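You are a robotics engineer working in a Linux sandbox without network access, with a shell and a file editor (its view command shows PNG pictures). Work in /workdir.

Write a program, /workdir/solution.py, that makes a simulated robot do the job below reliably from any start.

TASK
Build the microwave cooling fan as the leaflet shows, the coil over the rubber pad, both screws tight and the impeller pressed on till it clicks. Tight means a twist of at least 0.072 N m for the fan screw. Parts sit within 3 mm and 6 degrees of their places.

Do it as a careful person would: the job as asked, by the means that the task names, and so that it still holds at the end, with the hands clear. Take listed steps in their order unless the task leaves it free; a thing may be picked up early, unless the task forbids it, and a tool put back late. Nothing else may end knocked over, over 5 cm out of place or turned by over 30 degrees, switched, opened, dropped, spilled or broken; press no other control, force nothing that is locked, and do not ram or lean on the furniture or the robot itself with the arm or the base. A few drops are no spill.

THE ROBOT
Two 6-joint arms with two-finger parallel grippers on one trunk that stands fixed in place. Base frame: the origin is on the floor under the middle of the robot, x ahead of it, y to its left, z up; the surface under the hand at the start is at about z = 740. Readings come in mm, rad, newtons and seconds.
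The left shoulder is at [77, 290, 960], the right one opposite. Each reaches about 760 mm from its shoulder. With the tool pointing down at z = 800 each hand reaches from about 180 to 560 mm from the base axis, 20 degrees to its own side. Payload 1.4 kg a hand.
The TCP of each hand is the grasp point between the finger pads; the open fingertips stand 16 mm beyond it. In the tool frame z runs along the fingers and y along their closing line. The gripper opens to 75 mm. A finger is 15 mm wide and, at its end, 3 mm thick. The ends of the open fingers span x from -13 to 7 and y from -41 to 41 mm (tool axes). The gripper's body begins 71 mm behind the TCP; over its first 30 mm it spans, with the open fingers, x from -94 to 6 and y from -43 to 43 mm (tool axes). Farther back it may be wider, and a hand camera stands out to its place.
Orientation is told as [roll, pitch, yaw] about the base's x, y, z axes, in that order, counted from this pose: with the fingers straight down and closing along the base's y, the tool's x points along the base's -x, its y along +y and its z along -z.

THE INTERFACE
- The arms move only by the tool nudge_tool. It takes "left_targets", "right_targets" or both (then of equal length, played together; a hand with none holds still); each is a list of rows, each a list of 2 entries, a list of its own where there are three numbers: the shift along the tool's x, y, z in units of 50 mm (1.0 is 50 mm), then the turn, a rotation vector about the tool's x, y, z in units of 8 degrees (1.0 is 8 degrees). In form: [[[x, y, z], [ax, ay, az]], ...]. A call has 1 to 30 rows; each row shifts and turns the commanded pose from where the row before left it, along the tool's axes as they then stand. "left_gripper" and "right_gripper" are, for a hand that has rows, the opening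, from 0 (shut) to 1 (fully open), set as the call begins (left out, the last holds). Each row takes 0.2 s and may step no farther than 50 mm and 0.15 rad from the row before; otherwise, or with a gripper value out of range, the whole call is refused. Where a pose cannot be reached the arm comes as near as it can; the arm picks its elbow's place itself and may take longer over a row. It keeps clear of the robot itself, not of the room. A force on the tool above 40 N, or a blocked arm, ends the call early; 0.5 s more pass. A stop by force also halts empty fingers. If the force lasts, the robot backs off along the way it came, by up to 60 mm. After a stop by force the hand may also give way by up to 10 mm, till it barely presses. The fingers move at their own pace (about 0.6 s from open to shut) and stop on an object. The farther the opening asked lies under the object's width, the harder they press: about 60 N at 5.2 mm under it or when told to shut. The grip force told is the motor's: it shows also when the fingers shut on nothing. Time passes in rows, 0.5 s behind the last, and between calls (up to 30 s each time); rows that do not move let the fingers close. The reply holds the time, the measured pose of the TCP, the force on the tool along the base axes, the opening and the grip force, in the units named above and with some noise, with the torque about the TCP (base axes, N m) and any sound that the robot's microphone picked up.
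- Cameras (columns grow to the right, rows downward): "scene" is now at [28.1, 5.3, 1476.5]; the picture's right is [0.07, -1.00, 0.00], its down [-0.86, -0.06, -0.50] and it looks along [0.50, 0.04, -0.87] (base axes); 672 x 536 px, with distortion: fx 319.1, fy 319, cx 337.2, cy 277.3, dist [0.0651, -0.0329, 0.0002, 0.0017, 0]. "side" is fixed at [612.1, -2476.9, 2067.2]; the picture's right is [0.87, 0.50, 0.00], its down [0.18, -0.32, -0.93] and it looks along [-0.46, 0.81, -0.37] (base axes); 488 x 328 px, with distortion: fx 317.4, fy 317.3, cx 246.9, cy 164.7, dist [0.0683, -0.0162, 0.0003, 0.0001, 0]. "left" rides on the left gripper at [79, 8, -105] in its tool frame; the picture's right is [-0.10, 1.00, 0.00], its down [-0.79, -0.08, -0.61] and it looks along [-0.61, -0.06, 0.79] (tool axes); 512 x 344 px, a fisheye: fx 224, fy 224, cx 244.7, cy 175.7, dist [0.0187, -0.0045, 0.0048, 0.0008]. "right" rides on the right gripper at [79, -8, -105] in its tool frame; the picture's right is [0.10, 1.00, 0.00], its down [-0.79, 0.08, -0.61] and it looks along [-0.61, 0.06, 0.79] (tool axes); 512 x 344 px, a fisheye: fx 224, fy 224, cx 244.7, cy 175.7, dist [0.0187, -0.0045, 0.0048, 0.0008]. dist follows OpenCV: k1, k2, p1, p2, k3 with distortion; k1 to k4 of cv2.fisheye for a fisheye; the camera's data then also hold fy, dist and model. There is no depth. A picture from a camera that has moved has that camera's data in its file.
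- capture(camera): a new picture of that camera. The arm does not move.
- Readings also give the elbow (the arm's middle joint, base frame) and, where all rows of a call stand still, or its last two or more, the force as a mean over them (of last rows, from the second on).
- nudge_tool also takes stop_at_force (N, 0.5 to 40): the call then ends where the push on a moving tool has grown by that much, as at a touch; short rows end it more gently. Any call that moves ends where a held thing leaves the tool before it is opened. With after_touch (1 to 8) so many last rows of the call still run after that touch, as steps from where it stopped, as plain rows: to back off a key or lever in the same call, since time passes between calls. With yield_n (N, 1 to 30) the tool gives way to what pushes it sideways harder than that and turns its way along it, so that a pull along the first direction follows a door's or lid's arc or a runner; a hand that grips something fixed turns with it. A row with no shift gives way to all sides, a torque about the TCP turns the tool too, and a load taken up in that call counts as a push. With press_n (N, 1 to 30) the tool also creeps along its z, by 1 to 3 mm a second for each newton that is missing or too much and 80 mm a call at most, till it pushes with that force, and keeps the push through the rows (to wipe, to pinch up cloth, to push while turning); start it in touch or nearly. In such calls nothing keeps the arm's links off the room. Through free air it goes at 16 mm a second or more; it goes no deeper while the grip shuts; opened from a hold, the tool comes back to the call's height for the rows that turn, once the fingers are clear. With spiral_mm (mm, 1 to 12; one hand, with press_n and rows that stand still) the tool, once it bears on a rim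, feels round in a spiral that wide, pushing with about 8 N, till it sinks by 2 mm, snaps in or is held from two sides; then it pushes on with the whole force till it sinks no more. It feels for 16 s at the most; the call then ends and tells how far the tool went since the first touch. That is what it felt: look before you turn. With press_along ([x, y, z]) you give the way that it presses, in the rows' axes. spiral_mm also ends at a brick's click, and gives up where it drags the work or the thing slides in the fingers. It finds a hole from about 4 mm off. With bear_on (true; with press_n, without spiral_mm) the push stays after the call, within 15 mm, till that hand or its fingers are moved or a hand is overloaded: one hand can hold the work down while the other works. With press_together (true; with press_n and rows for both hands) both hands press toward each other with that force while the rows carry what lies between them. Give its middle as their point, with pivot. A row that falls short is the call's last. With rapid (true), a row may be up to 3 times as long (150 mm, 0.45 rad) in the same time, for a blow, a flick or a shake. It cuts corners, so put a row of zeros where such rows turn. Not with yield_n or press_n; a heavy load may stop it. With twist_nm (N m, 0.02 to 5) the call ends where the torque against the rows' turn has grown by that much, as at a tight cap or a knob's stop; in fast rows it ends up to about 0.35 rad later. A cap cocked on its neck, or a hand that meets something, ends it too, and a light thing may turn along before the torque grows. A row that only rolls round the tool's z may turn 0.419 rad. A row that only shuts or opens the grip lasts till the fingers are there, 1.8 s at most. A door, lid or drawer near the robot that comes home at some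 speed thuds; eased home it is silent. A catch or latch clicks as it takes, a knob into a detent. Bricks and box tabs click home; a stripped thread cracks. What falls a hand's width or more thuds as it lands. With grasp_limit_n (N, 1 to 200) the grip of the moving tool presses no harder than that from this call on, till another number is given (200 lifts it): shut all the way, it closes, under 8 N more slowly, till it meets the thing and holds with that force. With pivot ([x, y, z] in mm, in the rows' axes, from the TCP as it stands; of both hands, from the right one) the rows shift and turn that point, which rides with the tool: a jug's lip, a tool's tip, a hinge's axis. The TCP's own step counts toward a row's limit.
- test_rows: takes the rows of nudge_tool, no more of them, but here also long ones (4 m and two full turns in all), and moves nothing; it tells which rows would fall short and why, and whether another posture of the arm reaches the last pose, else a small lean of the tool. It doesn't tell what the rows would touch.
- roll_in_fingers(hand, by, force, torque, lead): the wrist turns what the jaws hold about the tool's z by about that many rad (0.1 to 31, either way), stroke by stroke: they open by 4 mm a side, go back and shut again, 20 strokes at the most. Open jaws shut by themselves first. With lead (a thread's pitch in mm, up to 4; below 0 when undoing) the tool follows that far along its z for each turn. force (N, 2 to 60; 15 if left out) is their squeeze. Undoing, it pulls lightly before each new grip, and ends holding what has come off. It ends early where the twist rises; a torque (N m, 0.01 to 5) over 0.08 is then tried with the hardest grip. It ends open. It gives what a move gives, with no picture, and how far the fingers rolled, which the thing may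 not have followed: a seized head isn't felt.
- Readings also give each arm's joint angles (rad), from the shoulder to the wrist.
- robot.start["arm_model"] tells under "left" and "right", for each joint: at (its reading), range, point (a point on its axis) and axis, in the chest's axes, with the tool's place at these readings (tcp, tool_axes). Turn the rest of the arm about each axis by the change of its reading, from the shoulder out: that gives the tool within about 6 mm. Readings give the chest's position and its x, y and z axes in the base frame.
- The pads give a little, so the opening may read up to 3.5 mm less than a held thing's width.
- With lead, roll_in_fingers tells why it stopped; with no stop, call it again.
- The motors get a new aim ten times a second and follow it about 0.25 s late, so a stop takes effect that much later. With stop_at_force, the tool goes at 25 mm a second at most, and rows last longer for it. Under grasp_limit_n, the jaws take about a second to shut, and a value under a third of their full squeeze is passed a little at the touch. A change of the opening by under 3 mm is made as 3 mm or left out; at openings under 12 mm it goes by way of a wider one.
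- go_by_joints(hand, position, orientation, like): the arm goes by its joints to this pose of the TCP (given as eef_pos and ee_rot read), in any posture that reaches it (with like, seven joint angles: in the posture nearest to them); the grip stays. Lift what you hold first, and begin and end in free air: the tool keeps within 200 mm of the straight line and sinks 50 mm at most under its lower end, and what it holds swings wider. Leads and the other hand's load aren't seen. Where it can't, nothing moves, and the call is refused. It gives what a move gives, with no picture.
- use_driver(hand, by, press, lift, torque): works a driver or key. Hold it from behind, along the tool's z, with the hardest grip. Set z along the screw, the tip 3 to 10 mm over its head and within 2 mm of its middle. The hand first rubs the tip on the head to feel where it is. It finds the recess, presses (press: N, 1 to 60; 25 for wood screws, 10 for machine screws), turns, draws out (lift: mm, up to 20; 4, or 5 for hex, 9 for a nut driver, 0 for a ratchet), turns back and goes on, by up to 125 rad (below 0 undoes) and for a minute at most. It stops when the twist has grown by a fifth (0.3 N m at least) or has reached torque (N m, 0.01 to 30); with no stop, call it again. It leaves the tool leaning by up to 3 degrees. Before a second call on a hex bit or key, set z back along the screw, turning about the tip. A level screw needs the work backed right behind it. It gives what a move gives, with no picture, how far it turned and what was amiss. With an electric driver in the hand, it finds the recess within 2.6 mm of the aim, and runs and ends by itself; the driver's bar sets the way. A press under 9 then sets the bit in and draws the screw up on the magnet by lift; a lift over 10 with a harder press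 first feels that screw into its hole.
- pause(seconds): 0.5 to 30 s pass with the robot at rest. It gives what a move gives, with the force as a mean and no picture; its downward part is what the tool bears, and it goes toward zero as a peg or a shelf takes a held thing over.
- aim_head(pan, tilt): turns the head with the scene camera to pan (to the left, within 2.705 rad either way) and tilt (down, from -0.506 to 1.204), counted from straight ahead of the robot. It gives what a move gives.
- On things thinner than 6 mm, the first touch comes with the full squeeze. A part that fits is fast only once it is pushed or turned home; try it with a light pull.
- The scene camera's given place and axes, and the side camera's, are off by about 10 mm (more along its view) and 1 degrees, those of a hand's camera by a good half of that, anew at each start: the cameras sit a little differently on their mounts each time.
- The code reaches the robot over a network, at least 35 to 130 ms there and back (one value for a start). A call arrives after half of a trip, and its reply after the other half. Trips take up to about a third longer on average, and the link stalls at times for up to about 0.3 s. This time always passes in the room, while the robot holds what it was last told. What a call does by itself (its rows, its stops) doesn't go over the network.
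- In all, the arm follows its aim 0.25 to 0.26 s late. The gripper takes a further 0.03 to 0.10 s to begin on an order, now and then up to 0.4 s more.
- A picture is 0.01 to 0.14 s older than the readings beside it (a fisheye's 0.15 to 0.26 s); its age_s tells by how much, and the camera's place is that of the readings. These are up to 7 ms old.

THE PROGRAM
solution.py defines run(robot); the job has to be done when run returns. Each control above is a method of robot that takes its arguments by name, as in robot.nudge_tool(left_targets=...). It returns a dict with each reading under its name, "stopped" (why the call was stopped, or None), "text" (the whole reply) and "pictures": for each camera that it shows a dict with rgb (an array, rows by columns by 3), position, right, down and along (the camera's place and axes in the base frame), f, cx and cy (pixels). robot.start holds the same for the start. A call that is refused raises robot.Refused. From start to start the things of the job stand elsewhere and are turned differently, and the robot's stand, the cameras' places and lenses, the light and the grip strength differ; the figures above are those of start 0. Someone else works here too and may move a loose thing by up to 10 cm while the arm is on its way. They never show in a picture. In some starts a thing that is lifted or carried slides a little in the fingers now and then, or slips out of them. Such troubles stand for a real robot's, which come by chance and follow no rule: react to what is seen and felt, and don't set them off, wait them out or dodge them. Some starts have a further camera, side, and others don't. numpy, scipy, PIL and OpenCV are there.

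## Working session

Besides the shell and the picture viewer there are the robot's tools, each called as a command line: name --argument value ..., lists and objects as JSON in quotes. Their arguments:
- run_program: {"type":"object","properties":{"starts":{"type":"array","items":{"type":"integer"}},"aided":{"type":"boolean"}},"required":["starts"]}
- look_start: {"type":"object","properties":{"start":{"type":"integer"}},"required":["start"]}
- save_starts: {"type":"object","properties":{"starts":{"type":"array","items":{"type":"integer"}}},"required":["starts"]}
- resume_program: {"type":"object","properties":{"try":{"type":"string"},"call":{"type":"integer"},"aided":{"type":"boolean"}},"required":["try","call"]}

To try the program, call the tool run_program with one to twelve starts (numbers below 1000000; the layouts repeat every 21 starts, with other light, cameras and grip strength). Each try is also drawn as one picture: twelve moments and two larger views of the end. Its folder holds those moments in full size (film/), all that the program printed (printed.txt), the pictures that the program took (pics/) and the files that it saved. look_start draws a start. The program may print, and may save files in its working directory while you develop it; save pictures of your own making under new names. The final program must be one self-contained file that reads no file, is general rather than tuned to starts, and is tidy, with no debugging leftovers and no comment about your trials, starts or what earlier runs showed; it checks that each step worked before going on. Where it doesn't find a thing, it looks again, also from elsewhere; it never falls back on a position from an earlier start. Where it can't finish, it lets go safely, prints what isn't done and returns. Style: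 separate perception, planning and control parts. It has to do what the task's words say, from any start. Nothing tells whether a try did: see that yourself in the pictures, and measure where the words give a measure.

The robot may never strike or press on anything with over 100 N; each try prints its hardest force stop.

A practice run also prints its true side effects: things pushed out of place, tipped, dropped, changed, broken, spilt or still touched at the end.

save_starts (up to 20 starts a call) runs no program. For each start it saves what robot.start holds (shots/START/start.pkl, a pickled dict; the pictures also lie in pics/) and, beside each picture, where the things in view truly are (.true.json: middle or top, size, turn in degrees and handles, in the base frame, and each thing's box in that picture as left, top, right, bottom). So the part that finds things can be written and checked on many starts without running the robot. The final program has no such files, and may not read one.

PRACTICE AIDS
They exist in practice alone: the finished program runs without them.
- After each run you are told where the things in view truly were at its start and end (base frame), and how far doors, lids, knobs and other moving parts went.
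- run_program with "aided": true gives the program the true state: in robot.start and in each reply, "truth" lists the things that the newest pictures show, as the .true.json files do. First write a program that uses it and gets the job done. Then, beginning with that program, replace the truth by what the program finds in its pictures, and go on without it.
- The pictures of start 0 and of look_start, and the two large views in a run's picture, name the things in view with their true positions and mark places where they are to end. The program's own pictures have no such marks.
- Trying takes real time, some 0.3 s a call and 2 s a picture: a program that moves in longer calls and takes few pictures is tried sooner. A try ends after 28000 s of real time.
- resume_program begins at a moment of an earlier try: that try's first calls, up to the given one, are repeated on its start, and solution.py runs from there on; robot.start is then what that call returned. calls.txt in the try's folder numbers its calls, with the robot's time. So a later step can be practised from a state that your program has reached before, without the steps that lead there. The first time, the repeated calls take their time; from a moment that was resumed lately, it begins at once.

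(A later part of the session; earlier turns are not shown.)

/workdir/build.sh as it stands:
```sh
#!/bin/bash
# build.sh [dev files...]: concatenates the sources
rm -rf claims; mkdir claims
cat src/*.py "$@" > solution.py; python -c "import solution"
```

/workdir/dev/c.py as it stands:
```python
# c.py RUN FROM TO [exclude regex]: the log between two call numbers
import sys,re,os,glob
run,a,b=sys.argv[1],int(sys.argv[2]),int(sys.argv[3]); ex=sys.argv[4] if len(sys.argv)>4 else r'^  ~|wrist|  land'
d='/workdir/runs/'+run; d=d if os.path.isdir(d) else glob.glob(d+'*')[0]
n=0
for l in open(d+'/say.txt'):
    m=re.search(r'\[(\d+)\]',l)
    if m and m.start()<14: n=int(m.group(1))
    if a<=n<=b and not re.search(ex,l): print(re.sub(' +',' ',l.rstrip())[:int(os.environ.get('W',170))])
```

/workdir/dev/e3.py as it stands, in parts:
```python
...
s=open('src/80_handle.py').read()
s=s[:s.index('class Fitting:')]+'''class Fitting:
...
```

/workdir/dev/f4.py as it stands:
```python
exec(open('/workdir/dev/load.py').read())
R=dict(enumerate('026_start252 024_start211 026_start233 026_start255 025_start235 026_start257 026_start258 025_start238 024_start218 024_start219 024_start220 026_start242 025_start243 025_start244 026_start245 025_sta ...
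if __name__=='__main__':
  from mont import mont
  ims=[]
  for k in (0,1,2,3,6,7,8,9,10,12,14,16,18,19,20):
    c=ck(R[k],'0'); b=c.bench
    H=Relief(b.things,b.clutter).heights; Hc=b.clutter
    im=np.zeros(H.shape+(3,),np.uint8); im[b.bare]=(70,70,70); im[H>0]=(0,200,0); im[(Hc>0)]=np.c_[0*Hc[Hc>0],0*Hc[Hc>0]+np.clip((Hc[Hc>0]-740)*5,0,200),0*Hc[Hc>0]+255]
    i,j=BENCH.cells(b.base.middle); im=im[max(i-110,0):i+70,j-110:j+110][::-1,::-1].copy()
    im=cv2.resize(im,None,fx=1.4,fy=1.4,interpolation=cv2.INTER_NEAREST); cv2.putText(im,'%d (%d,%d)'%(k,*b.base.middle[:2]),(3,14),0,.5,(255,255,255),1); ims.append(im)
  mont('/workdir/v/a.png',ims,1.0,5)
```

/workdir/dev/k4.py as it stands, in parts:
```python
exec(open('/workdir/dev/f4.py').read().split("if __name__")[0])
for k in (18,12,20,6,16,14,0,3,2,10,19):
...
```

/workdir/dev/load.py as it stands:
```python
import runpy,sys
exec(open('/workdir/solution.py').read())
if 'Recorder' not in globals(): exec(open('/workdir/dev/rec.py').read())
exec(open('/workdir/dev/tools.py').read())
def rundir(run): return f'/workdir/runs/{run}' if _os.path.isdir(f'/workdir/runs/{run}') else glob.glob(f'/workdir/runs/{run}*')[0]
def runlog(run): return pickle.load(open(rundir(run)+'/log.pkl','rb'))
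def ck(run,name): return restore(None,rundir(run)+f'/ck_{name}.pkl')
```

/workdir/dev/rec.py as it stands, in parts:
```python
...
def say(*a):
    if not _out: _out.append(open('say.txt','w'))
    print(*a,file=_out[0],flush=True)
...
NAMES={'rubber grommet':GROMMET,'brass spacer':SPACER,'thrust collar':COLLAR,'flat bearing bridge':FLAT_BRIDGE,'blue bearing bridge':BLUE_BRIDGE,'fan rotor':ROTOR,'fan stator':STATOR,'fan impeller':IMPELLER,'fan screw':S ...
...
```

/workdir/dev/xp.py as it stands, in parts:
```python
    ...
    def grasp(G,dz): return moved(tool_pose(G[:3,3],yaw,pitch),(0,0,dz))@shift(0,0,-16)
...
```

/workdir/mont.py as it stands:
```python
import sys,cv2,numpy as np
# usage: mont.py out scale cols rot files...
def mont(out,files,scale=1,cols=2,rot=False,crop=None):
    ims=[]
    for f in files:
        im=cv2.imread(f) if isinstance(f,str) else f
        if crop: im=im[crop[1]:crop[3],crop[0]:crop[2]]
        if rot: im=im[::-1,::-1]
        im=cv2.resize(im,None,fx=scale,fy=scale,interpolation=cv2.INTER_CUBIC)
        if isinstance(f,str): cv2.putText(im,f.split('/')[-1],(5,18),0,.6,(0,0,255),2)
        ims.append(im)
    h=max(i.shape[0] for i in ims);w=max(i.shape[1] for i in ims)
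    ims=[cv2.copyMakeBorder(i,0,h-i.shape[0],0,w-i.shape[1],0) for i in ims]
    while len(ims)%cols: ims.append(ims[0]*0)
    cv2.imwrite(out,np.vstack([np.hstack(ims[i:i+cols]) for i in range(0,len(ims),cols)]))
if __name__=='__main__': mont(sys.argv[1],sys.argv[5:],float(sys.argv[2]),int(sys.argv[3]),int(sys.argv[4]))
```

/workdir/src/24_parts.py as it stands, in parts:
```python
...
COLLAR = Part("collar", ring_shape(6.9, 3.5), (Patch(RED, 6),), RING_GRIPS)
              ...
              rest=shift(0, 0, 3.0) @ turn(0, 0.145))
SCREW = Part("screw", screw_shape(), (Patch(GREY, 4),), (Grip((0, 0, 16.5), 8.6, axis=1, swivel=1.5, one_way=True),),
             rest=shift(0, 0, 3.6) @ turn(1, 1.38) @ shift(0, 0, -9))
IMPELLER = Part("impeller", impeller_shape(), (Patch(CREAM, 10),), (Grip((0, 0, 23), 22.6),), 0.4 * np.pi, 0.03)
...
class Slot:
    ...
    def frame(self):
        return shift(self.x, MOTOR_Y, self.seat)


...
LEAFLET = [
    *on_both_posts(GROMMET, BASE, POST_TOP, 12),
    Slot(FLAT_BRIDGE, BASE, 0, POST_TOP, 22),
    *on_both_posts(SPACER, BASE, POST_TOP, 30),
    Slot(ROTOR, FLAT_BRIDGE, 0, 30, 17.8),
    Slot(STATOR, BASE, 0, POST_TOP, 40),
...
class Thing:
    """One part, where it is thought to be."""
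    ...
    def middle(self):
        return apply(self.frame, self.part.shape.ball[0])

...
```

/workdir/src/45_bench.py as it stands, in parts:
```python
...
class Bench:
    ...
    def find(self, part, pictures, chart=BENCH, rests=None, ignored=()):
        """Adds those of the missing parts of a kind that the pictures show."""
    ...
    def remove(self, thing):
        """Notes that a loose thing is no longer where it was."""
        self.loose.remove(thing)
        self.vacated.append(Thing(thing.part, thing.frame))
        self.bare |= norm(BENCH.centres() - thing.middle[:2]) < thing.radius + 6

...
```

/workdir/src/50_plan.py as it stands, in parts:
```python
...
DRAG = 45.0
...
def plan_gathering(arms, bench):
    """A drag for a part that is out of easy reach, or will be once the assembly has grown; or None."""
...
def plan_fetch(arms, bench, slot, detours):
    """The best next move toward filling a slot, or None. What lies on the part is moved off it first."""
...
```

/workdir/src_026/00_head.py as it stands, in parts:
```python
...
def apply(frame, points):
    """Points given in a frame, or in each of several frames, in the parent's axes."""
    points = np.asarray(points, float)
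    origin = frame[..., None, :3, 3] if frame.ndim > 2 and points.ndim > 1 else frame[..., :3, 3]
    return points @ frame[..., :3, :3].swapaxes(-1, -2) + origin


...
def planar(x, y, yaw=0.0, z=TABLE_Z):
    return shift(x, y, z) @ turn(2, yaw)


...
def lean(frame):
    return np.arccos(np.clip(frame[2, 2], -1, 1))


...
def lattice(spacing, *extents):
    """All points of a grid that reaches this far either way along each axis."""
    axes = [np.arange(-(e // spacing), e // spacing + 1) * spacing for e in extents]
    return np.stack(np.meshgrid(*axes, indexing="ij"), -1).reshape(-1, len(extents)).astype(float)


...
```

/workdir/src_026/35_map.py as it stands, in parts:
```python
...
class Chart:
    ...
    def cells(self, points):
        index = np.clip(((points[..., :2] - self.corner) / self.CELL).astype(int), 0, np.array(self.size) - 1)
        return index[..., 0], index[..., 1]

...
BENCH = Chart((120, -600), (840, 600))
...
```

```bash
cd /workdir && cat > dev/k5.py <<'E'
exec(open('/workdir/dev/load.py').read())
np.set_printoptions(precision=3,suppress=True)
for run in ('025_start238','025_start243','025_start244','025_start248'):
    st,log=runlog(run); c=ck(run,'0')
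    for i,(n,k,r) in enumerate(log):
        if 'blocked' in str(r.get('stopped')):
            side='left' if 'left_targets' in k else 'right'; a=[x for x in c.arms if x.side==side][0]
            # reconstruct aim from previous resync is hard: print last rows' sum and the readings
            print(run,i+1,side,r[side+'_ft_force'],r[side+'_moment'])
    import subprocess
    print(subprocess.run(f"grep -B7 -m1 'blocked' /workdir/runs/{run}/say.txt | cut -c1-150 | grep -v '~'",shell=True,capture_output=True,text=True).stdout)
E
python dev/k5.py
```

```text
025_start238 521 right [1.1, 0.2, 5.2] [-0.11, -0.02, 0.01]
    [515] look: off entry [-0.44  0.83 -3.15] turn [ 11.  -3. -23.] open 20.2 (z75 y-105 t0) (z75 y91 t0)
    [516] push 8 [-0.51  1.47  5.76] [ 11.  -4. -22.] [1.8, 1.4, 11.4]
    [517] push 13 [-1.11  1.9   5.01] [ 14.  -5. -23.] [-1.7, -0.2, 12.5]
    [518] push 18 [-1.27  2.22  3.74] [ 17.  -3. -23.] [-2.9, -0.3, 18.0]
    >> [519] nudge_tool heard: snap
    [519] push 23 [-1.48  2.33  1.69] [ 21.  -2. -23.] [-3.2, 0.9, 23.4]
    [520] push 28 [-2.2   4.26 -4.11] [ 38.   4. -23.] [-0.7, 1.0, 28.0]
    >> [521] nudge_tool stops so far: 1 | stopped in row 5 (right hand): the arm was blocked; the commanded pose is now the measured one

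025_start243 525 right [-0.8, 0.0, 1.8] [-0.05, 0.03, -0.03]
    [521] rub depth 0.4 [ 0.6  -4.05]
    [522] look: off entry [ 0.4  -3.31 -0.33] turn [ -5. -19. -16.] open 20.4 (z75 y-160 t0) (z75 y52 t0)
    [523] push 8 [ 0.97 -3.3   9.18] [ -6. -21. -18.] [-2.9, -1.9, 10.5]
    [524] push 13 [-0.72 -0.41  7.08] [  7. -13. -17.] [-5.0, -2.8, 15.2]
    >> [525] nudge_tool stops so far: 1 | stopped in row 5 (right hand): the arm was blocked; the commanded pose is now the measured one

025_start244 557 right [-0.7, 0.4, 2.5] [0.02, 0.01, 0.01]
025_start244 589 left [-1.0, 0.3, 3.8] [0.03, -0.01, 0.02]
    [553] push 8 [-1.55 -0.22 11.1 ] [ 1. 17. 27.] [1.4, 2.5, 10.7]
    >> [554] nudge_tool stops so far: 1, the hardest at 40 N
    [554] push 13 [-1.54 -0.29 11.04] [ 1. 17. 27.] [-0.8, -0.7, 15.8]
    >> [555] nudge_tool stops so far: 1, the hardest at 40 N
    [555] push 18 [-1.52  2.26  9.12] [12. 17. 29.] [-0.8, 0.1, 19.7]
    >> [556] nudge_tool stops so far: 1, the hardest at 40 N
    [556] push 23 [-1.4   4.18  5.83] [22. 17. 29.] [-2.4, -0.6, 24.0]
    >> [557] nudge_tool stops so far: 2, the hardest at 40 N | stopped in row 5 (right hand): the arm was blocked; the commanded pose is now the measu

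025_start248 484 right [1.2, 1.5, 5.4] [-0.1, 0.05, -0.02]
    [480] look: off entry [-0.94 -1.45 -6.52] turn [  18.   17. -120.] open 20.2 (z75 y-62 t0) (z75 y177 t0)
    [481] push 8 [-0.75 -0.54  2.61] [  18.   14. -119.] [-0.7, -0.5, 8.6]
    [482] push 13 [-1.18 -1.12  1.61] [  16.   16. -119.] [-0.2, -0.6, 14.6]
    [483] push 18 [-2.05 -1.89 -0.12] [  11.   20. -118.] [-2.6, -2.5, 18.6]
    >> [484] nudge_tool heard: snap | stops so far: 1 | stopped in row 5 (right hand): the arm was blocked; the commanded pose is now the measured one
```

```bash
cd /workdir && cat dev/h1.py; python dev/h1.py 027 | head -50 | cut -c1-170
```

```text
# screw picks: truth before closing, after closing, after lifting
import re,glob,pickle,numpy as np,sys
rows=[]
for d in sorted(glob.glob('/workdir/runs/02[5-9]*')+glob.glob('/workdir/runs/03*')):
    if len(sys.argv)>1 and not any(a in d for a in sys.argv[1:]): continue
    try: start,log=pickle.load(open(d+'/log.pkl','rb'))
    except Exception: continue
    plan=None; err=None
    for l in open(d+'/say.txt'):
        if ' PLAN ' in l: plan=l if 'PLAN screw' in l else None
        if not plan: continue
        if 'in hand error' in l: err=np.array(l.split('error')[1].strip(' []\n').split(),float)
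        if 'contact above' in l: above=float(l.split()[-1])
        m=re.search(r'\[(\d+)\] closed (\S+)',l)
        if m:
            n=int(m.group(1)); pos=np.array(re.search(r'\[ *([\d.]+ +[-\d.]+) +7[45]',plan).group(1).split(),float)
            def tr(i):
                while i>0 and not [t for t in log[i][2].get('truth') or [] if t['name']=='fan screw' and np.hypot(*(t['centre'][:2]-pos))<30]: i-=1
                T=[t for t in log[i][2].get('truth') or [] if t['name']=='fan screw']
                return min(T,key=lambda t:np.hypot(*(t['centre'][:2]-pos))) if T else None
            a,b,c=tr(n-2),tr(n-1),tr(min(n,len(log)-1))
            if not a: continue
            tilt=re.search(r'tilt (\S+)',plan).group(1)
            rows.append((abs(c['tilt']-79),'%s %3d %s tilt %s err %s ab %4.1f open %s | t %d>%d>%d dyaw %4d move %s z %d>%d'%(d[-12:].replace('start',''),n,'R' if 'relay' in plan else ' ',tilt,np.array2string(err,precision=1,suppress_small=True,sign='+',floatmode='fixed'),above,m.group(2),a['tilt'],b['tilt'],c['tilt'],(b['yaw']-a['yaw']+180)%360-180,(np.array(b['centre'])-a['centre'])[:2].astype(int),a['centre'][2]-740,b['centre'][2]-740)))
for _,r in sorted(rows,key=lambda r:(r[1][12]=='R',r[0])): print(r)
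027_294 475   tilt 0.60 err [+0.6 +0.8 +0.7] ab  2.3 open 7.7 | t 80>78>79 dyaw    9 move [ 1 -1] z 3>4
027_296 541   tilt 0.60 err [+0.2 +0.5 +0.1] ab  1.2 open 7.6 | t 80>79>79 dyaw    2 move [-2 -5] z 3>4
027_300 434   tilt 0.60 err [+0.1 -0.3 +0.1] ab -0.2 open 7.6 | t 80>79>79 dyaw   -8 move [-1  0] z 3>4
027_304 442   tilt 0.60 err [-0.7 +0.6 +0.1] ab  0.1 open 7.8 | t 80>79>79 dyaw   46 move [ 3 -2] z 3>4
027_308 437   tilt 0.60 err [+0.5 -0.3 +0.4] ab  1.5 open 7.6 | t 80>79>79 dyaw    2 move [-1 -3] z 3>4
027_308 461   tilt 0.60 err [-0.5 +0.9 +0.1] ab -1.3 open 7.6 | t 80>79>79 dyaw   -1 move [2 2] z 3>4
027_294 435   tilt 0.60 err [+0.1 -0.7 +0.1] ab  0.8 open 7.6 | t 80>80>80 dyaw  -26 move [-2  0] z 3>4
027_294 504   tilt 0.60 err [-0.5 -0.2 -0.2] ab  0.2 open 7.6 | t 80>80>80 dyaw   28 move [-2  0] z 3>4
027_296 458   tilt 0.60 err [+0.1 -0.8 +0.3] ab  0.8 open 7.8 | t 80>78>78 dyaw    0 move [1 1] z 3>4
027_300 485   tilt 0.60 err [+0.3 -1.1 +0.4] ab  1.0 open 7.8 | t 80>80>80 dyaw   -1 move [-1  0] z 3>3
027_308 390   tilt 0.60 err [-0.6 -1.2 +0.6] ab -0.7 open 7.8 | t 80>78>78 dyaw    4 move [2 3] z 3>4
027_312 508   tilt 0.60 err [+0.7 -1.6 +0.6] ab  1.6 open 7.6 | t 80>80>80 dyaw    0 move [0 0] z 3>3
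027_312 537   tilt 0.60 err [+0.1 -1.1 +0.3] ab  0.6 open 7.6 | t 80>78>78 dyaw    4 move [-2 -1] z 3>4
027_313 536   tilt 0.60 err [+0.4 +0.7 +0.5] ab  0.7 open 7.3 | t 80>80>80 dyaw   17 move [ 2 -4] z 3>3
027_314 495   tilt 0.60 err [-0.3 -1.8 +0.4] ab  1.3 open 7.7 | t 80>78>78 dyaw   -2 move [-4 -1] z 3>4
027_314 555   tilt 0.60 err [+0.4 -0.7 +0.8] ab  0.9 open 7.9 | t 80>80>80 dyaw   65 move [-3 -1] z 3>4
027_310 455   tilt 0.60 err [-0.1 +1.3 +0.2] ab  2.0 open 7.7 | t 80>77>77 dyaw    8 move [2 1] z 3>5
027_313 472   tilt 0.60 err [+0.7 +1.3 +1.7] ab  0.3 open 7.7 | t 80>77>77 dyaw  114 move [-3 -3] z 3>5
027_313 444   tilt 0.60 err [+0.6 -0.4 +0.4] ab  0.3 open 7.7 | t 80>76>76 dyaw   18 move [-2 -1] z 3>5
027_312 389   tilt 0.60 err [-0.1 +0.5 +1.0] ab  1.1 open 7.8 | t 80>75>75 dyaw   42 move [ 2 -3] z 3>4
027_312 588   tilt 0.60 err [-0.6 -1.2 +0.4] ab  0.1 open 7.8 | t 80>75>75 dyaw   62 move [ 3 -2] z 3>4
027_297 355   tilt 0.60 err [-0.1 -1.6 +0.2] ab  1.8 open 7.6 | t 80>74>74 dyaw    2 move [3 0] z 3>4
027_300 386   tilt 0.60 err [+0.4 +1.6 +0.8] ab  1.3 open 7.8 | t 80>74>74 dyaw  -29 move [4 2] z 3>5
027_310 497   tilt 0.60 err [-0.5 +0.6 -0.1] ab  1.3 open 7.7 | t 80>74>74 dyaw   11 move [-4  0] z 3>4
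027_312 466   tilt 0.60 err [-0.2 -0.4 +0.9] ab  0.1 open 7.6 | t 80>74>74 dyaw   12 move [ 1 -1] z 3>4
027_313 363   tilt 0.60 err [+1.3 +0.7 +1.0] ab  3.3 open 7.7 | t 80>100>100 dyaw  -93 move [-2 -3] z 3>7
027_296 519 R tilt 0.60 err [-2.2 +0.1 +1.9] ab -0.1 open 2.4 | t 79>79>79 dyaw    0 move [0 0] z 4>4
027_314 478 R tilt 0.00 err [+1.6 +0.3 +0.4] ab  0.0 open 7.9 | t 80>79>79 dyaw   -3 move [0 5] z 3>4
027_296 441 R tilt 0.20 err [+0.1 +0.1 +0.3] ab -1.6 open 7.6 | t 79>78>78 dyaw   73 move [1 2] z 4>6
027_297 339 R tilt 0.20 err [+1.3 +0.5 -0.2] ab  0.3 open 7.6 | t 79>80>80 dyaw  -72 move [-2 -1] z 4>5
027_300 469 R tilt 0.00 err [-0.2 -0.8 -0.0] ab -0.3 open 7.8 | t 80>80>80 dyaw  -16 move [ 0 -1] z 3>3
027_304 425 R tilt 0.00 err [-0.1 +0.8 +0.0] ab  0.1 open 7.4 | t 80>80>80 dyaw  -46 move [-2  1] z 3>3
027_308 372 R tilt 0.30 err [+1.3 +0.4 +1.2] ab  0.8 open 7.8 | t 79>78>78 dyaw  -69 move [ 2 -4] z 4>4
027_312 571 R tilt 0.40 err [-2.6 -1.0 +1.5] ab -1.3 open 2.5 | t 79>80>80 dyaw  -45 move [-4  5] z 4>3
027_314 538 R tilt 0.00 err [+2.0 +0.4 +0.1] ab  0.6 open 7.5 | t 80>78>78 dyaw    4 move [-1 -1] z 3>4
027_310 481 R tilt 0.10 err [-1.1 +1.5 +0.1] ab -0.3 open 7.7 | t 80>77>77 dyaw    7 move [-2 -1] z 3>4
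027_312 370 R tilt 0.00 err [-0.2 +0.1 +0.0] ab -0.6 open 7.6 | t 79>81>81 dyaw  -67 move [-1  0] z 4>5
027_312 492 R tilt 0.10 err [-0.4 -2.0 +0.2] ab -0.7 open 7.6 | t 80>75>75 dyaw   11 move [ 2 -1] z 3>4
027_313 519 R tilt 0.00 err [+0.8 +0.1 +0.1] ab  0.5 open 7.7 | t 80>83>83 dyaw   25 move [0 1] z 3>4
027_314 519 R tilt 0.10 err [-0.9 +0.6 +0.1] ab -0.6 open 16.6 | t 79>86>86 dyaw  -41 move [0 1] z 4>5
027_294 417 R tilt 0.20 err [-1.9 -0.1 +0.4] ab -1.5 open 7.8 | t 79>88>88 dyaw  131 move [5 6] z 4>4
027_313 348 R tilt 0.00 err [+0.6 -0.2 +0.1] ab -0.7 open 8.1 | t 79>94>94 dyaw -152 move [ 1 -7] z 4>7
027_294 460 R tilt 0.70 err [-2.7 +0.1 +2.4] ab -1.7 open 2.4 | t 80>100>98 dyaw   82 move [1 3] z 3>6
027_300 417 R tilt 0.20 err [+1.3 -0.7 -0.2] ab  0.5 open 7.8 | t 80>99>99 dyaw  -72 move [-1  2] z 3>7
027_308 421 R tilt 0.60 err [+1.0 +0.7 -0.7] ab  0.5 open 2.7 | t 79>101>100 dyaw  -61 move [5 1] z 4>8
027_313 500 R tilt 0.60 err [-0.1 -0.1 +0.1] ab -0.0 open 17.0 | t 79>115>115 dyaw  138 move [1 2] z 4>9
027_297 379 R tilt 0.50 err [-1.2 +0.2 +1.1] ab -0.3 open 8.0 | t 79>157>157 dyaw  119 move [-6 -8] z 4>15
027_304 463 R tilt 0.30 err [-1.7 -0.6 +0.7] ab  0.0 open 7.8 | t 79>165>165 dyaw  -48 move [-1 -5] z 4>12
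027_304 509 R tilt 0.30 err [-0.1 +1.8 +0.0] ab -0.4 open 7.4 | t 180>178>179 dyaw    1 move [-2 -1] z 9>9
027_304 529 R tilt 0.40 err [+0.9 -0.1 +0.4] ab  0.7 open 7.8 | t 177>180>180 dyaw    1 move [-2  0] z 9>9
```

```bash
cd /workdir && grep -h "PLAN drag" runs/02[4-7]*/say.txt | awk '{print $4,$5}' | sort | uniq -c; grep -H -A3 "PLAN drag screw" runs/02[4-7]*/say.txt | grep "PLAN drag" | cut -c1-130 | head; cat > dev/k6.py <<'E'
# screw fetch plans for all layouts
exec(open('/workdir/dev/f4.py').read().split("if __name__")[0])
import sys
for k in map(int,sys.argv[1:]):
    c=ck(R[k],'0'); b=c.bench; arms=c.arms; b.built={}
    for a in arms: a.mishaps=[]; a.anchor=None
    b.loose=[t for t in b.loose if t.part is not SCREW]; b.find(SCREW,c.pictures)
    out='L%d'%k
    if 'plan_haul' in globals():
        tr=plan_haul(arms,b)
        if tr: b.base.frame=tr.goal
    for _ in range(6):
        tr=plan_gathering(arms,b)
        if not tr: break
        out+=' DRAG %s(%d,%d)'%(tr.grasp.thing.part.name,*tr.grasp.thing.middle[:2]); tr.grasp.thing.frame=tr.goal
    SL=[s for s in LEAFLET if s.part is SCREW]
    b.built={s:Thing(s.part,s.frame) for s in LEAFLET[:LEAFLET.index(SL[0])]}; b.loose=[t for t in b.loose if t.part in (SCREW,COLLAR,IMPELLER)]
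    for slot in SL:
        for n in range(4):
            tr=plan_fetch(arms,b,slot,n)
            if not tr: out+=' | NONE'; break
            g=tr.grasp
            out+=' | %s%s(%d,%d) c%.1f/%.1f t%.1f a%.2f b%.2f'%(g.arm.side[0],'D' if g.grip is None else 'R' if tr.relay else '',*g.thing.middle[:2],tr.cost,g.cost,np.pi-lean(g.tool),g.askew,g.bend)
            b.remove(g.thing)
            if not tr.relay: break
            b.loose.append(Thing(g.thing.part,tr.goal))
        b.built[slot]=Thing(slot.part,slot.frame)
    print(out,flush=True)
E
sed -i 's/axis=1, swivel=1.5, one_way=True/axis=1, one_way=True/' src/24_parts.py; ./build.sh dev/rec.py; time (python dev/k6.py 0 1 2 3 4 5 6 7 8 9 10 > v/o1.txt & python dev/k6.py 11 12 13 14 15 16 17 18 19 20 > v/o2.txt; wait); cat v/o1.txt v/o2.txt
```

```text
      3 collar left
      5 grommet left
      4 screw right
      2 spacer left
runs/024_start210/say.txt:[68] PLAN drag screw right cost 1.6 [674.07 -51.58 743.58] tilt 0.55
runs/024_start210/say.txt:[70] PLAN drag screw right cost 1.6 [674.32 -55.83 743.58] tilt 0.55
runs/027_start294/say.txt:[85] PLAN drag screw right cost 3.4 [670.86 -49.39 743.58] tilt 0.65
runs/027_start294/say.txt:[88] PLAN drag screw right cost 3.3 [671.11 -56.64 743.58] tilt 0.65
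L0 DRAG grommet(711,143) DRAG grommet(667,154) DRAG screw(674,-49) | rR(545,-199) c3.1/2.1 t0.1 a-0.00 b0.69 | r(329,23) c1.3/0.5 t0.6 a-0.00 b1.53 | NONE
L1 | rR(369,-131) c2.2/0.2 t0.1 a-0.00 b1.62 | l(303,91) c1.3/0.5 t0.6 a-0.00 b2.05 | rR(431,-190) c2.7/0.4 t0.3 a-0.00 b1.06 | r(303,91) c1.5/0.8 t0.6 a-0.00 b1.14
L2 DRAG screw(633,-169) | rR(386,-189) c2.1/0.1 t0.0 a-0.00 b1.68 | r(357,71) c1.3/0.5 t0.6 a-0.00 b0.84 | rR(589,-179) c5.2/5.8 t0.3 a-0.00 b0.67 | r(357,71) c1.5/0.5 t0.6 a-0.00 b1.24
L3 DRAG screw(598,-86) DRAG screw(556,-103) | rR(324,-114) c2.2/0.2 t0.1 a-0.00 b1.85 | l(357,41) c1.2/0.5 t0.6 a-0.00 b1.48 | rR(514,-119) c2.8/1.5 t0.1 a-0.00 b0.59 | r(311,-59) c1.3/0.5 t0.6 a-0.00 b1.75
L4 | lR(485,43) c2.4/0.2 t0.0 a-0.00 b0.78 | l(393,77) c1.5/0.5 t0.6 a-0.00 b1.30 | lR(319,61) c2.4/0.3 t0.3 a-0.00 b1.21 | l(393,77) c1.4/0.4 t0.6 a-0.00 b1.59
L5 | lR(313,78) c2.3/0.2 t0.1 a-0.00 b1.70 | l(381,97) c1.4/0.5 t0.6 a-0.00 b1.40 | rR(217,-93) c2.7/1.2 t0.1 a-0.00 b1.89 | l(281,7) c1.3/0.6 t0.6 a-0.00 b1.83
L6 DRAG collar(694,47) DRAG spacer(701,325) | r(397,-113) c1.9/0.8 t0.6 a-0.00 b1.72 | lR(399,35) c3.7/1.9 t0.1 a-0.00 b1.24 | l(349,-7) c1.9/0.5 t0.6 a-0.00 b1.45
L7 | rR(456,-247) c2.1/0.1 t0.0 a-0.00 b1.16 | r(291,-97) c1.3/0.5 t0.6 a-0.00 b1.14 | rR(306,-335) c2.3/0.3 t0.3 a-0.00 b1.82 | r(291,-97) c1.3/0.5 t0.6 a-0.00 b2.10
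L8 DRAG spacer(701,165) DRAG screw(638,99) | rR(413,-48) c2.5/0.1 t0.0 a-0.00 b1.09 | r(361,-111) c1.7/0.5 t0.6 a-0.00 b1.19 | NONE
L9 DRAG screw(637,-35) DRAG screw(596,-53) | lR(583,66) c3.9/2.7 t0.5 a-0.00 b0.54 | r(303,-67) c1.6/0.5 t0.6 a-0.00 b1.80 | rR(555,-72) c5.2/6.0 t0.4 a-0.00 b0.73 | r(303,-67) c1.3/0.5 t0.6 a-0.00 b1.80
L10 DRAG grommet(733,175) | lR(545,87) c2.6/1.0 t0.3 a-0.00 b0.61 | l(401,95) c1.3/0.5 t0.6 a-0.00 b1.26 | rR(321,-104) c2.6/0.4 t0.3 a-0.00 b1.46 | r(347,-1) c1.5/0.8 t0.6 a-0.00 b1.48
L11 | rR(253,-43) c3.3/0.8 t0.1 a-0.00 b1.50 | l(409,-53) c2.1/0.5 t0.6 a-0.00 b0.95 | lR(456,113) c3.1/1.2 t0.1 a-0.00 b0.78 | l(409,-53) c1.5/0.5 t0.6 a-0.00 b0.95
L12 | l(375,54) c1.8/0.5 t0.6 a-0.00 b1.41 | rR(366,-158) c2.7/0.2 t0.3 a-0.00 b1.19 | l(335,-17) c1.7/0.8 t0.6 a-0.00 b0.59
L13 | rR(356,-124) c2.8/0.2 t0.3 a-0.00 b1.38 | r(393,-79) c1.8/0.5 t0.6 a-0.00 b1.18 | rR(650,-192) c4.2/3.4 t0.6 a-0.00 b0.74 | l(339,47) c1.5/0.6 t0.6 a-0.00 b0.83
L14 | rR(346,-280) c2.3/0.3 t0.3 a-0.00 b1.53 | r(347,-63) c1.4/0.5 t0.6 a-0.00 b1.57 | rR(674,-322) c4.6/3.5 t0.6 a-0.00 b0.74 | r(347,-63) c1.9/0.5 t0.6 a-0.00 b1.57
L15 | rR(574,-361) c3.4/2.3 t0.2 a-0.00 b0.69 | r(341,1) c1.5/0.8 t0.6 a-0.00 b1.51 | rR(553,-183) c3.6/2.6 t0.1 a-0.00 b0.53 | r(341,1) c1.3/0.5 t0.6 a-0.00 b0.85
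L16 | rR(337,-9) c2.7/0.2 t0.1 a-0.00 b1.45 | r(301,-55) c1.7/0.5 t0.6 a-0.00 b1.81 | lR(508,127) c2.4/0.3 t0.2 a-0.00 b0.92 | l(397,63) c1.5/0.5 t0.6 a-0.00 b1.27
L17 DRAG screw(590,156) | rR(286,-9) c2.2/0.2 t0.1 a-0.00 b1.26 | l(303,-119) c1.2/0.5 t0.6 a-0.00 b1.04 | lR(547,168) c4.0/2.5 t0.2 a-0.00 b0.83 | l(307,-105) c1.9/0.5 t0.6 a-0.00 b1.08
L18 | r(457,-69) c2.0/0.5 t0.6 a-0.00 b1.01 | rR(557,-77) c3.1/1.2 t0.5 a-0.00 b0.72 | r(427,-67) c1.6/0.5 t0.6 a-0.00 b0.93
L19 DRAG screw(608,-106) DRAG screw(565,-121) | rR(523,-136) c2.5/0.3 t0.1 a-0.00 b0.71 | l(335,1) c1.6/0.5 t0.6 a-0.00 b1.55 | rR(402,-179) c3.0/0.6 t0.3 a-0.00 b1.21 | l(335,1) c1.6/0.8 t0.6 a-0.00 b0.78
L20 | lR(370,122) c2.2/0.2 t0.1 a-0.00 b1.58 | r(357,-53) c1.4/0.5 t0.6 a-0.00 b1.49 | rR(512,-153) c3.5/2.0 t0.0 a-0.00 b0.60 | r(357,-53) c1.7/0.5 t0.6 a-0.00 b1.49
real	1m30.475s
user	2m41.611s
sys	0m0.404s
```

```bash
cd /workdir && for r in runs/02[67]*; do awk -v r=${r##*/} '/SWING/{f=1} /built screw/{printf "%s%s/%s ", (f?"T":""), $5, $NF} END{print r}' $r/say.txt | cut -c1-330; done; W=200 python dev/c.py 027_start300 690 790 'wrist|land|back|down|tighten' | head -20
```

```text
q0.26/0.47 q0.42/0.52 026_start233
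q0.52/0.57 q0.42/0.45 026_start242
q0.51/0.57 q0.47/0.44 026_start245
q0.51/0.56 q0.36/0.46 026_start249
q0.25/0.47 q0.53/0.57 026_start250
q0.51/0.59 q0.44/0.35 026_start251
q0.49/0.52 026_start252
q0.42/0.56 q0.45/0.41 026_start255
q0.55/0.52 q0.34/0.45 026_start257
q0.44/0.55 q0.46/0.49 026_start258
q0.52/0.56 q0.40/0.51 026_start268
q0.44/0.56 q0.50/0.52 Tq0.47/0.23 Tq0.52/0.23 Tq0.44/0.25 Tq0.48/0.27 Tq0.38/0.25 Tq0.42/0.25 Tq0.34/0.24 Tq0.00/0.24 Tq0.00/0.54 Tq0.00/0.51 Tq0.48/0.22 Tq0.00/0.26 Tq0.00/0.56 Tq0.00/0.60 027_start294
q0.32/0.51 q0.48/0.52 Tq0.73/0.22 Tq0.73/0.52 Tq0.00/0.40 Tq0.87/0.49 027_start296
q0.19/0.43 027_start297
q0.39/0.54 q0.43/0.53 Tq0.45/0.21 Tq0.00/0.41 Tq0.00/0.45 027_start300
q0.21/0.48 027_start304
027_start306
q0.54/0.60 q0.32/0.51 Tq0.35/0.23 Tq0.66/0.79 Tq0.49/0.86 Tq0.69/0.62 Tq0.36/0.84 Tq0.24/0.84 Tq0.32/0.88 Tq0.00/0.93 Tq0.19/0.87 027_start308
q0.39/0.55 q0.61/0.56 Tq0.41/0.91 Tq0.26/0.23 Tq0.00/0.68 Tq0.00/0.44 027_start310
q0.38/0.52 q0.45/0.55 Tq0.29/0.46 Tq0.74/0.56 Tq0.31/0.30 Tq0.43/0.33 Tq0.45/0.32 Tq0.76/0.31 Tq0.45/0.24 Tq0.73/0.29 Tq0.45/0.32 Tq0.65/0.23 Tq0.45/0.22 Tq0.81/0.27 Tq0.35/0.31 Tq0.70/0.25 027_start312
q0.38/0.56 q0.49/0.57 Tq0.77/0.32 Tq0.90/0.29 027_start313
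q0.49/0.53 q0.39/0.46 Tq0.35/0.24 Tq0.38/0.24 Tq0.23/0.56 Tq0.57/0.26 Tq0.30/0.28 027_start314
[694] TROUBLE no screw lies within reach
 truth: base [528.0, 36.0, 776.0] -23.0 0 spacer(-23 -3 35 y176 t0) spacer(23 -2 63 y78 t0) grommet(-22 -2 17 y36 t0) spacer(-22 -2 63 y-134 t0) bridge(-0 -2 26 y-179 t0) rotor(-0 -2 59 y-88 t0) stato
[718] TROUBLE no screw lies within reach
 truth: base [528.0, 36.0, 776.0] -23.0 0 grommet(23 -2 17 y-140 t0) spacer(23 -2 63 y78 t0) grommet(-22 -2 17 y36 t0) spacer(-22 -2 63 y-134 t0) bridge(-0 -2 26 y-179 t0) rotor(-0 -2 59 y-88 t0) stat
[742] TROUBLE no screw lies within reach
 truth: base [528.0, 36.0, 776.0] -23.0 0 spacer(-23 -3 35 y176 t0) spacer(23 -2 63 y78 t0) grommet(-22 -2 17 y36 t0) spacer(-22 -2 63 y-134 t0) bridge(-0 -2 26 y-179 t0) rotor(-0 -2 59 y-88 t0) stato
[766] TROUBLE no screw lies within reach
 truth: base [528.0, 36.0, 776.0] -23.0 0 grommet(23 -2 17 y-140 t0) spacer(23 -2 63 y78 t0) grommet(-22 -2 17 y36 t0) spacer(-22 -2 63 y-134 t0) bridge(-0 -2 26 y-179 t0) rotor(-0 -2 59 y-88 t0) stat
[790] TROUBLE no screw lies within reach
 truth: base [528.0, 36.0, 776.0] -23.0 0 spacer(-23 -3 35 y176 t0) spacer(23 -2 63 y78 t0) grommet(-22 -2 17 y36 t0) spacer(-22 -2 63 y-134 t0) bridge(-0 -2 26 y-179 t0) rotor(-0 -2 59 y-88 t0) stato
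```

```bash
cd /workdir && cat > dev/k7.py <<'E'
exec(open('/workdir/dev/load.py').read())
import glob
from mont import mont
ims=[]
for d in sorted(glob.glob('/workdir/runs/027*')):
    run=d.split('/')[-1]; st,log=runlog(run); c=ck(run,'0'); b=c.bench; T={}
    for n,k,r in log[:70]:
        for t in r.get('truth') or []:
            if t['name'] not in NAMES: T.setdefault(t['name'],t)
    B=[t for n,k,r in log[:70] for t in r.get('truth') or [] if t['name']=='fan base'][0]
    off=b.base.frame[:2,3]-B['centre'][:2]
    out=run+' base off %s'%off.round()
    for n,t in T.items():
        if 'block' not in n and 'rest' not in n: continue
        F=planar(*(np.array(t['centre'][:2])+off),np.radians(t['yaw'])); P=apply(F,np.c_[lattice(2,t['size'][0]/2-1,t['size'][1]/2-1),np.zeros(len(lattice(2,t['size'][0]/2-1,t['size'][1]/2-1)))])
        out+=' | %s %.2f'%(n,(b.clutter[BENCH.cells(P)]>745).mean())
    print(out)
E
python dev/k7.py
```

```text
027_start294 base off [8. 4.] | stator rest 1.00 | fan screw block 0.95 | rotor block 0.99
027_start296 base off [-18. -24.] | fan screw block 0.79 | rotor block 0.73 | stator rest 0.73
027_start297 base off [-3.  4.] | stator rest 0.86 | rotor block 0.96 | fan screw block 0.89
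027_start300 base off [-4. -8.] | fan screw block 0.95 | stator rest 0.88 | rotor block 0.88
027_start304 base off [-7.  5.] | fan screw block 0.90 | stator rest 0.88 | rotor block 1.00
027_start306 base off [-10.  -1.] | stator rest 0.96 | fan screw block 0.90 | rotor block 0.95
027_start308 base off [ 8. -9.] | fan screw block 0.96 | stator rest 0.86 | rotor block 0.93
027_start310 base off [ -3. -13.] | fan screw block 0.99 | stator rest 0.84 | rotor block 0.87
027_start312 base off [  8. -12.] | fan screw block 0.96 | stator rest 0.81 | rotor block 0.86
027_start313 base off [-17.  -2.] | fan screw block 1.00 | stator rest 0.97 | rotor block 0.96
027_start314 base off [-14.  -0.] | stator rest 0.95 | rotor block 0.98 | fan screw block 1.00
```

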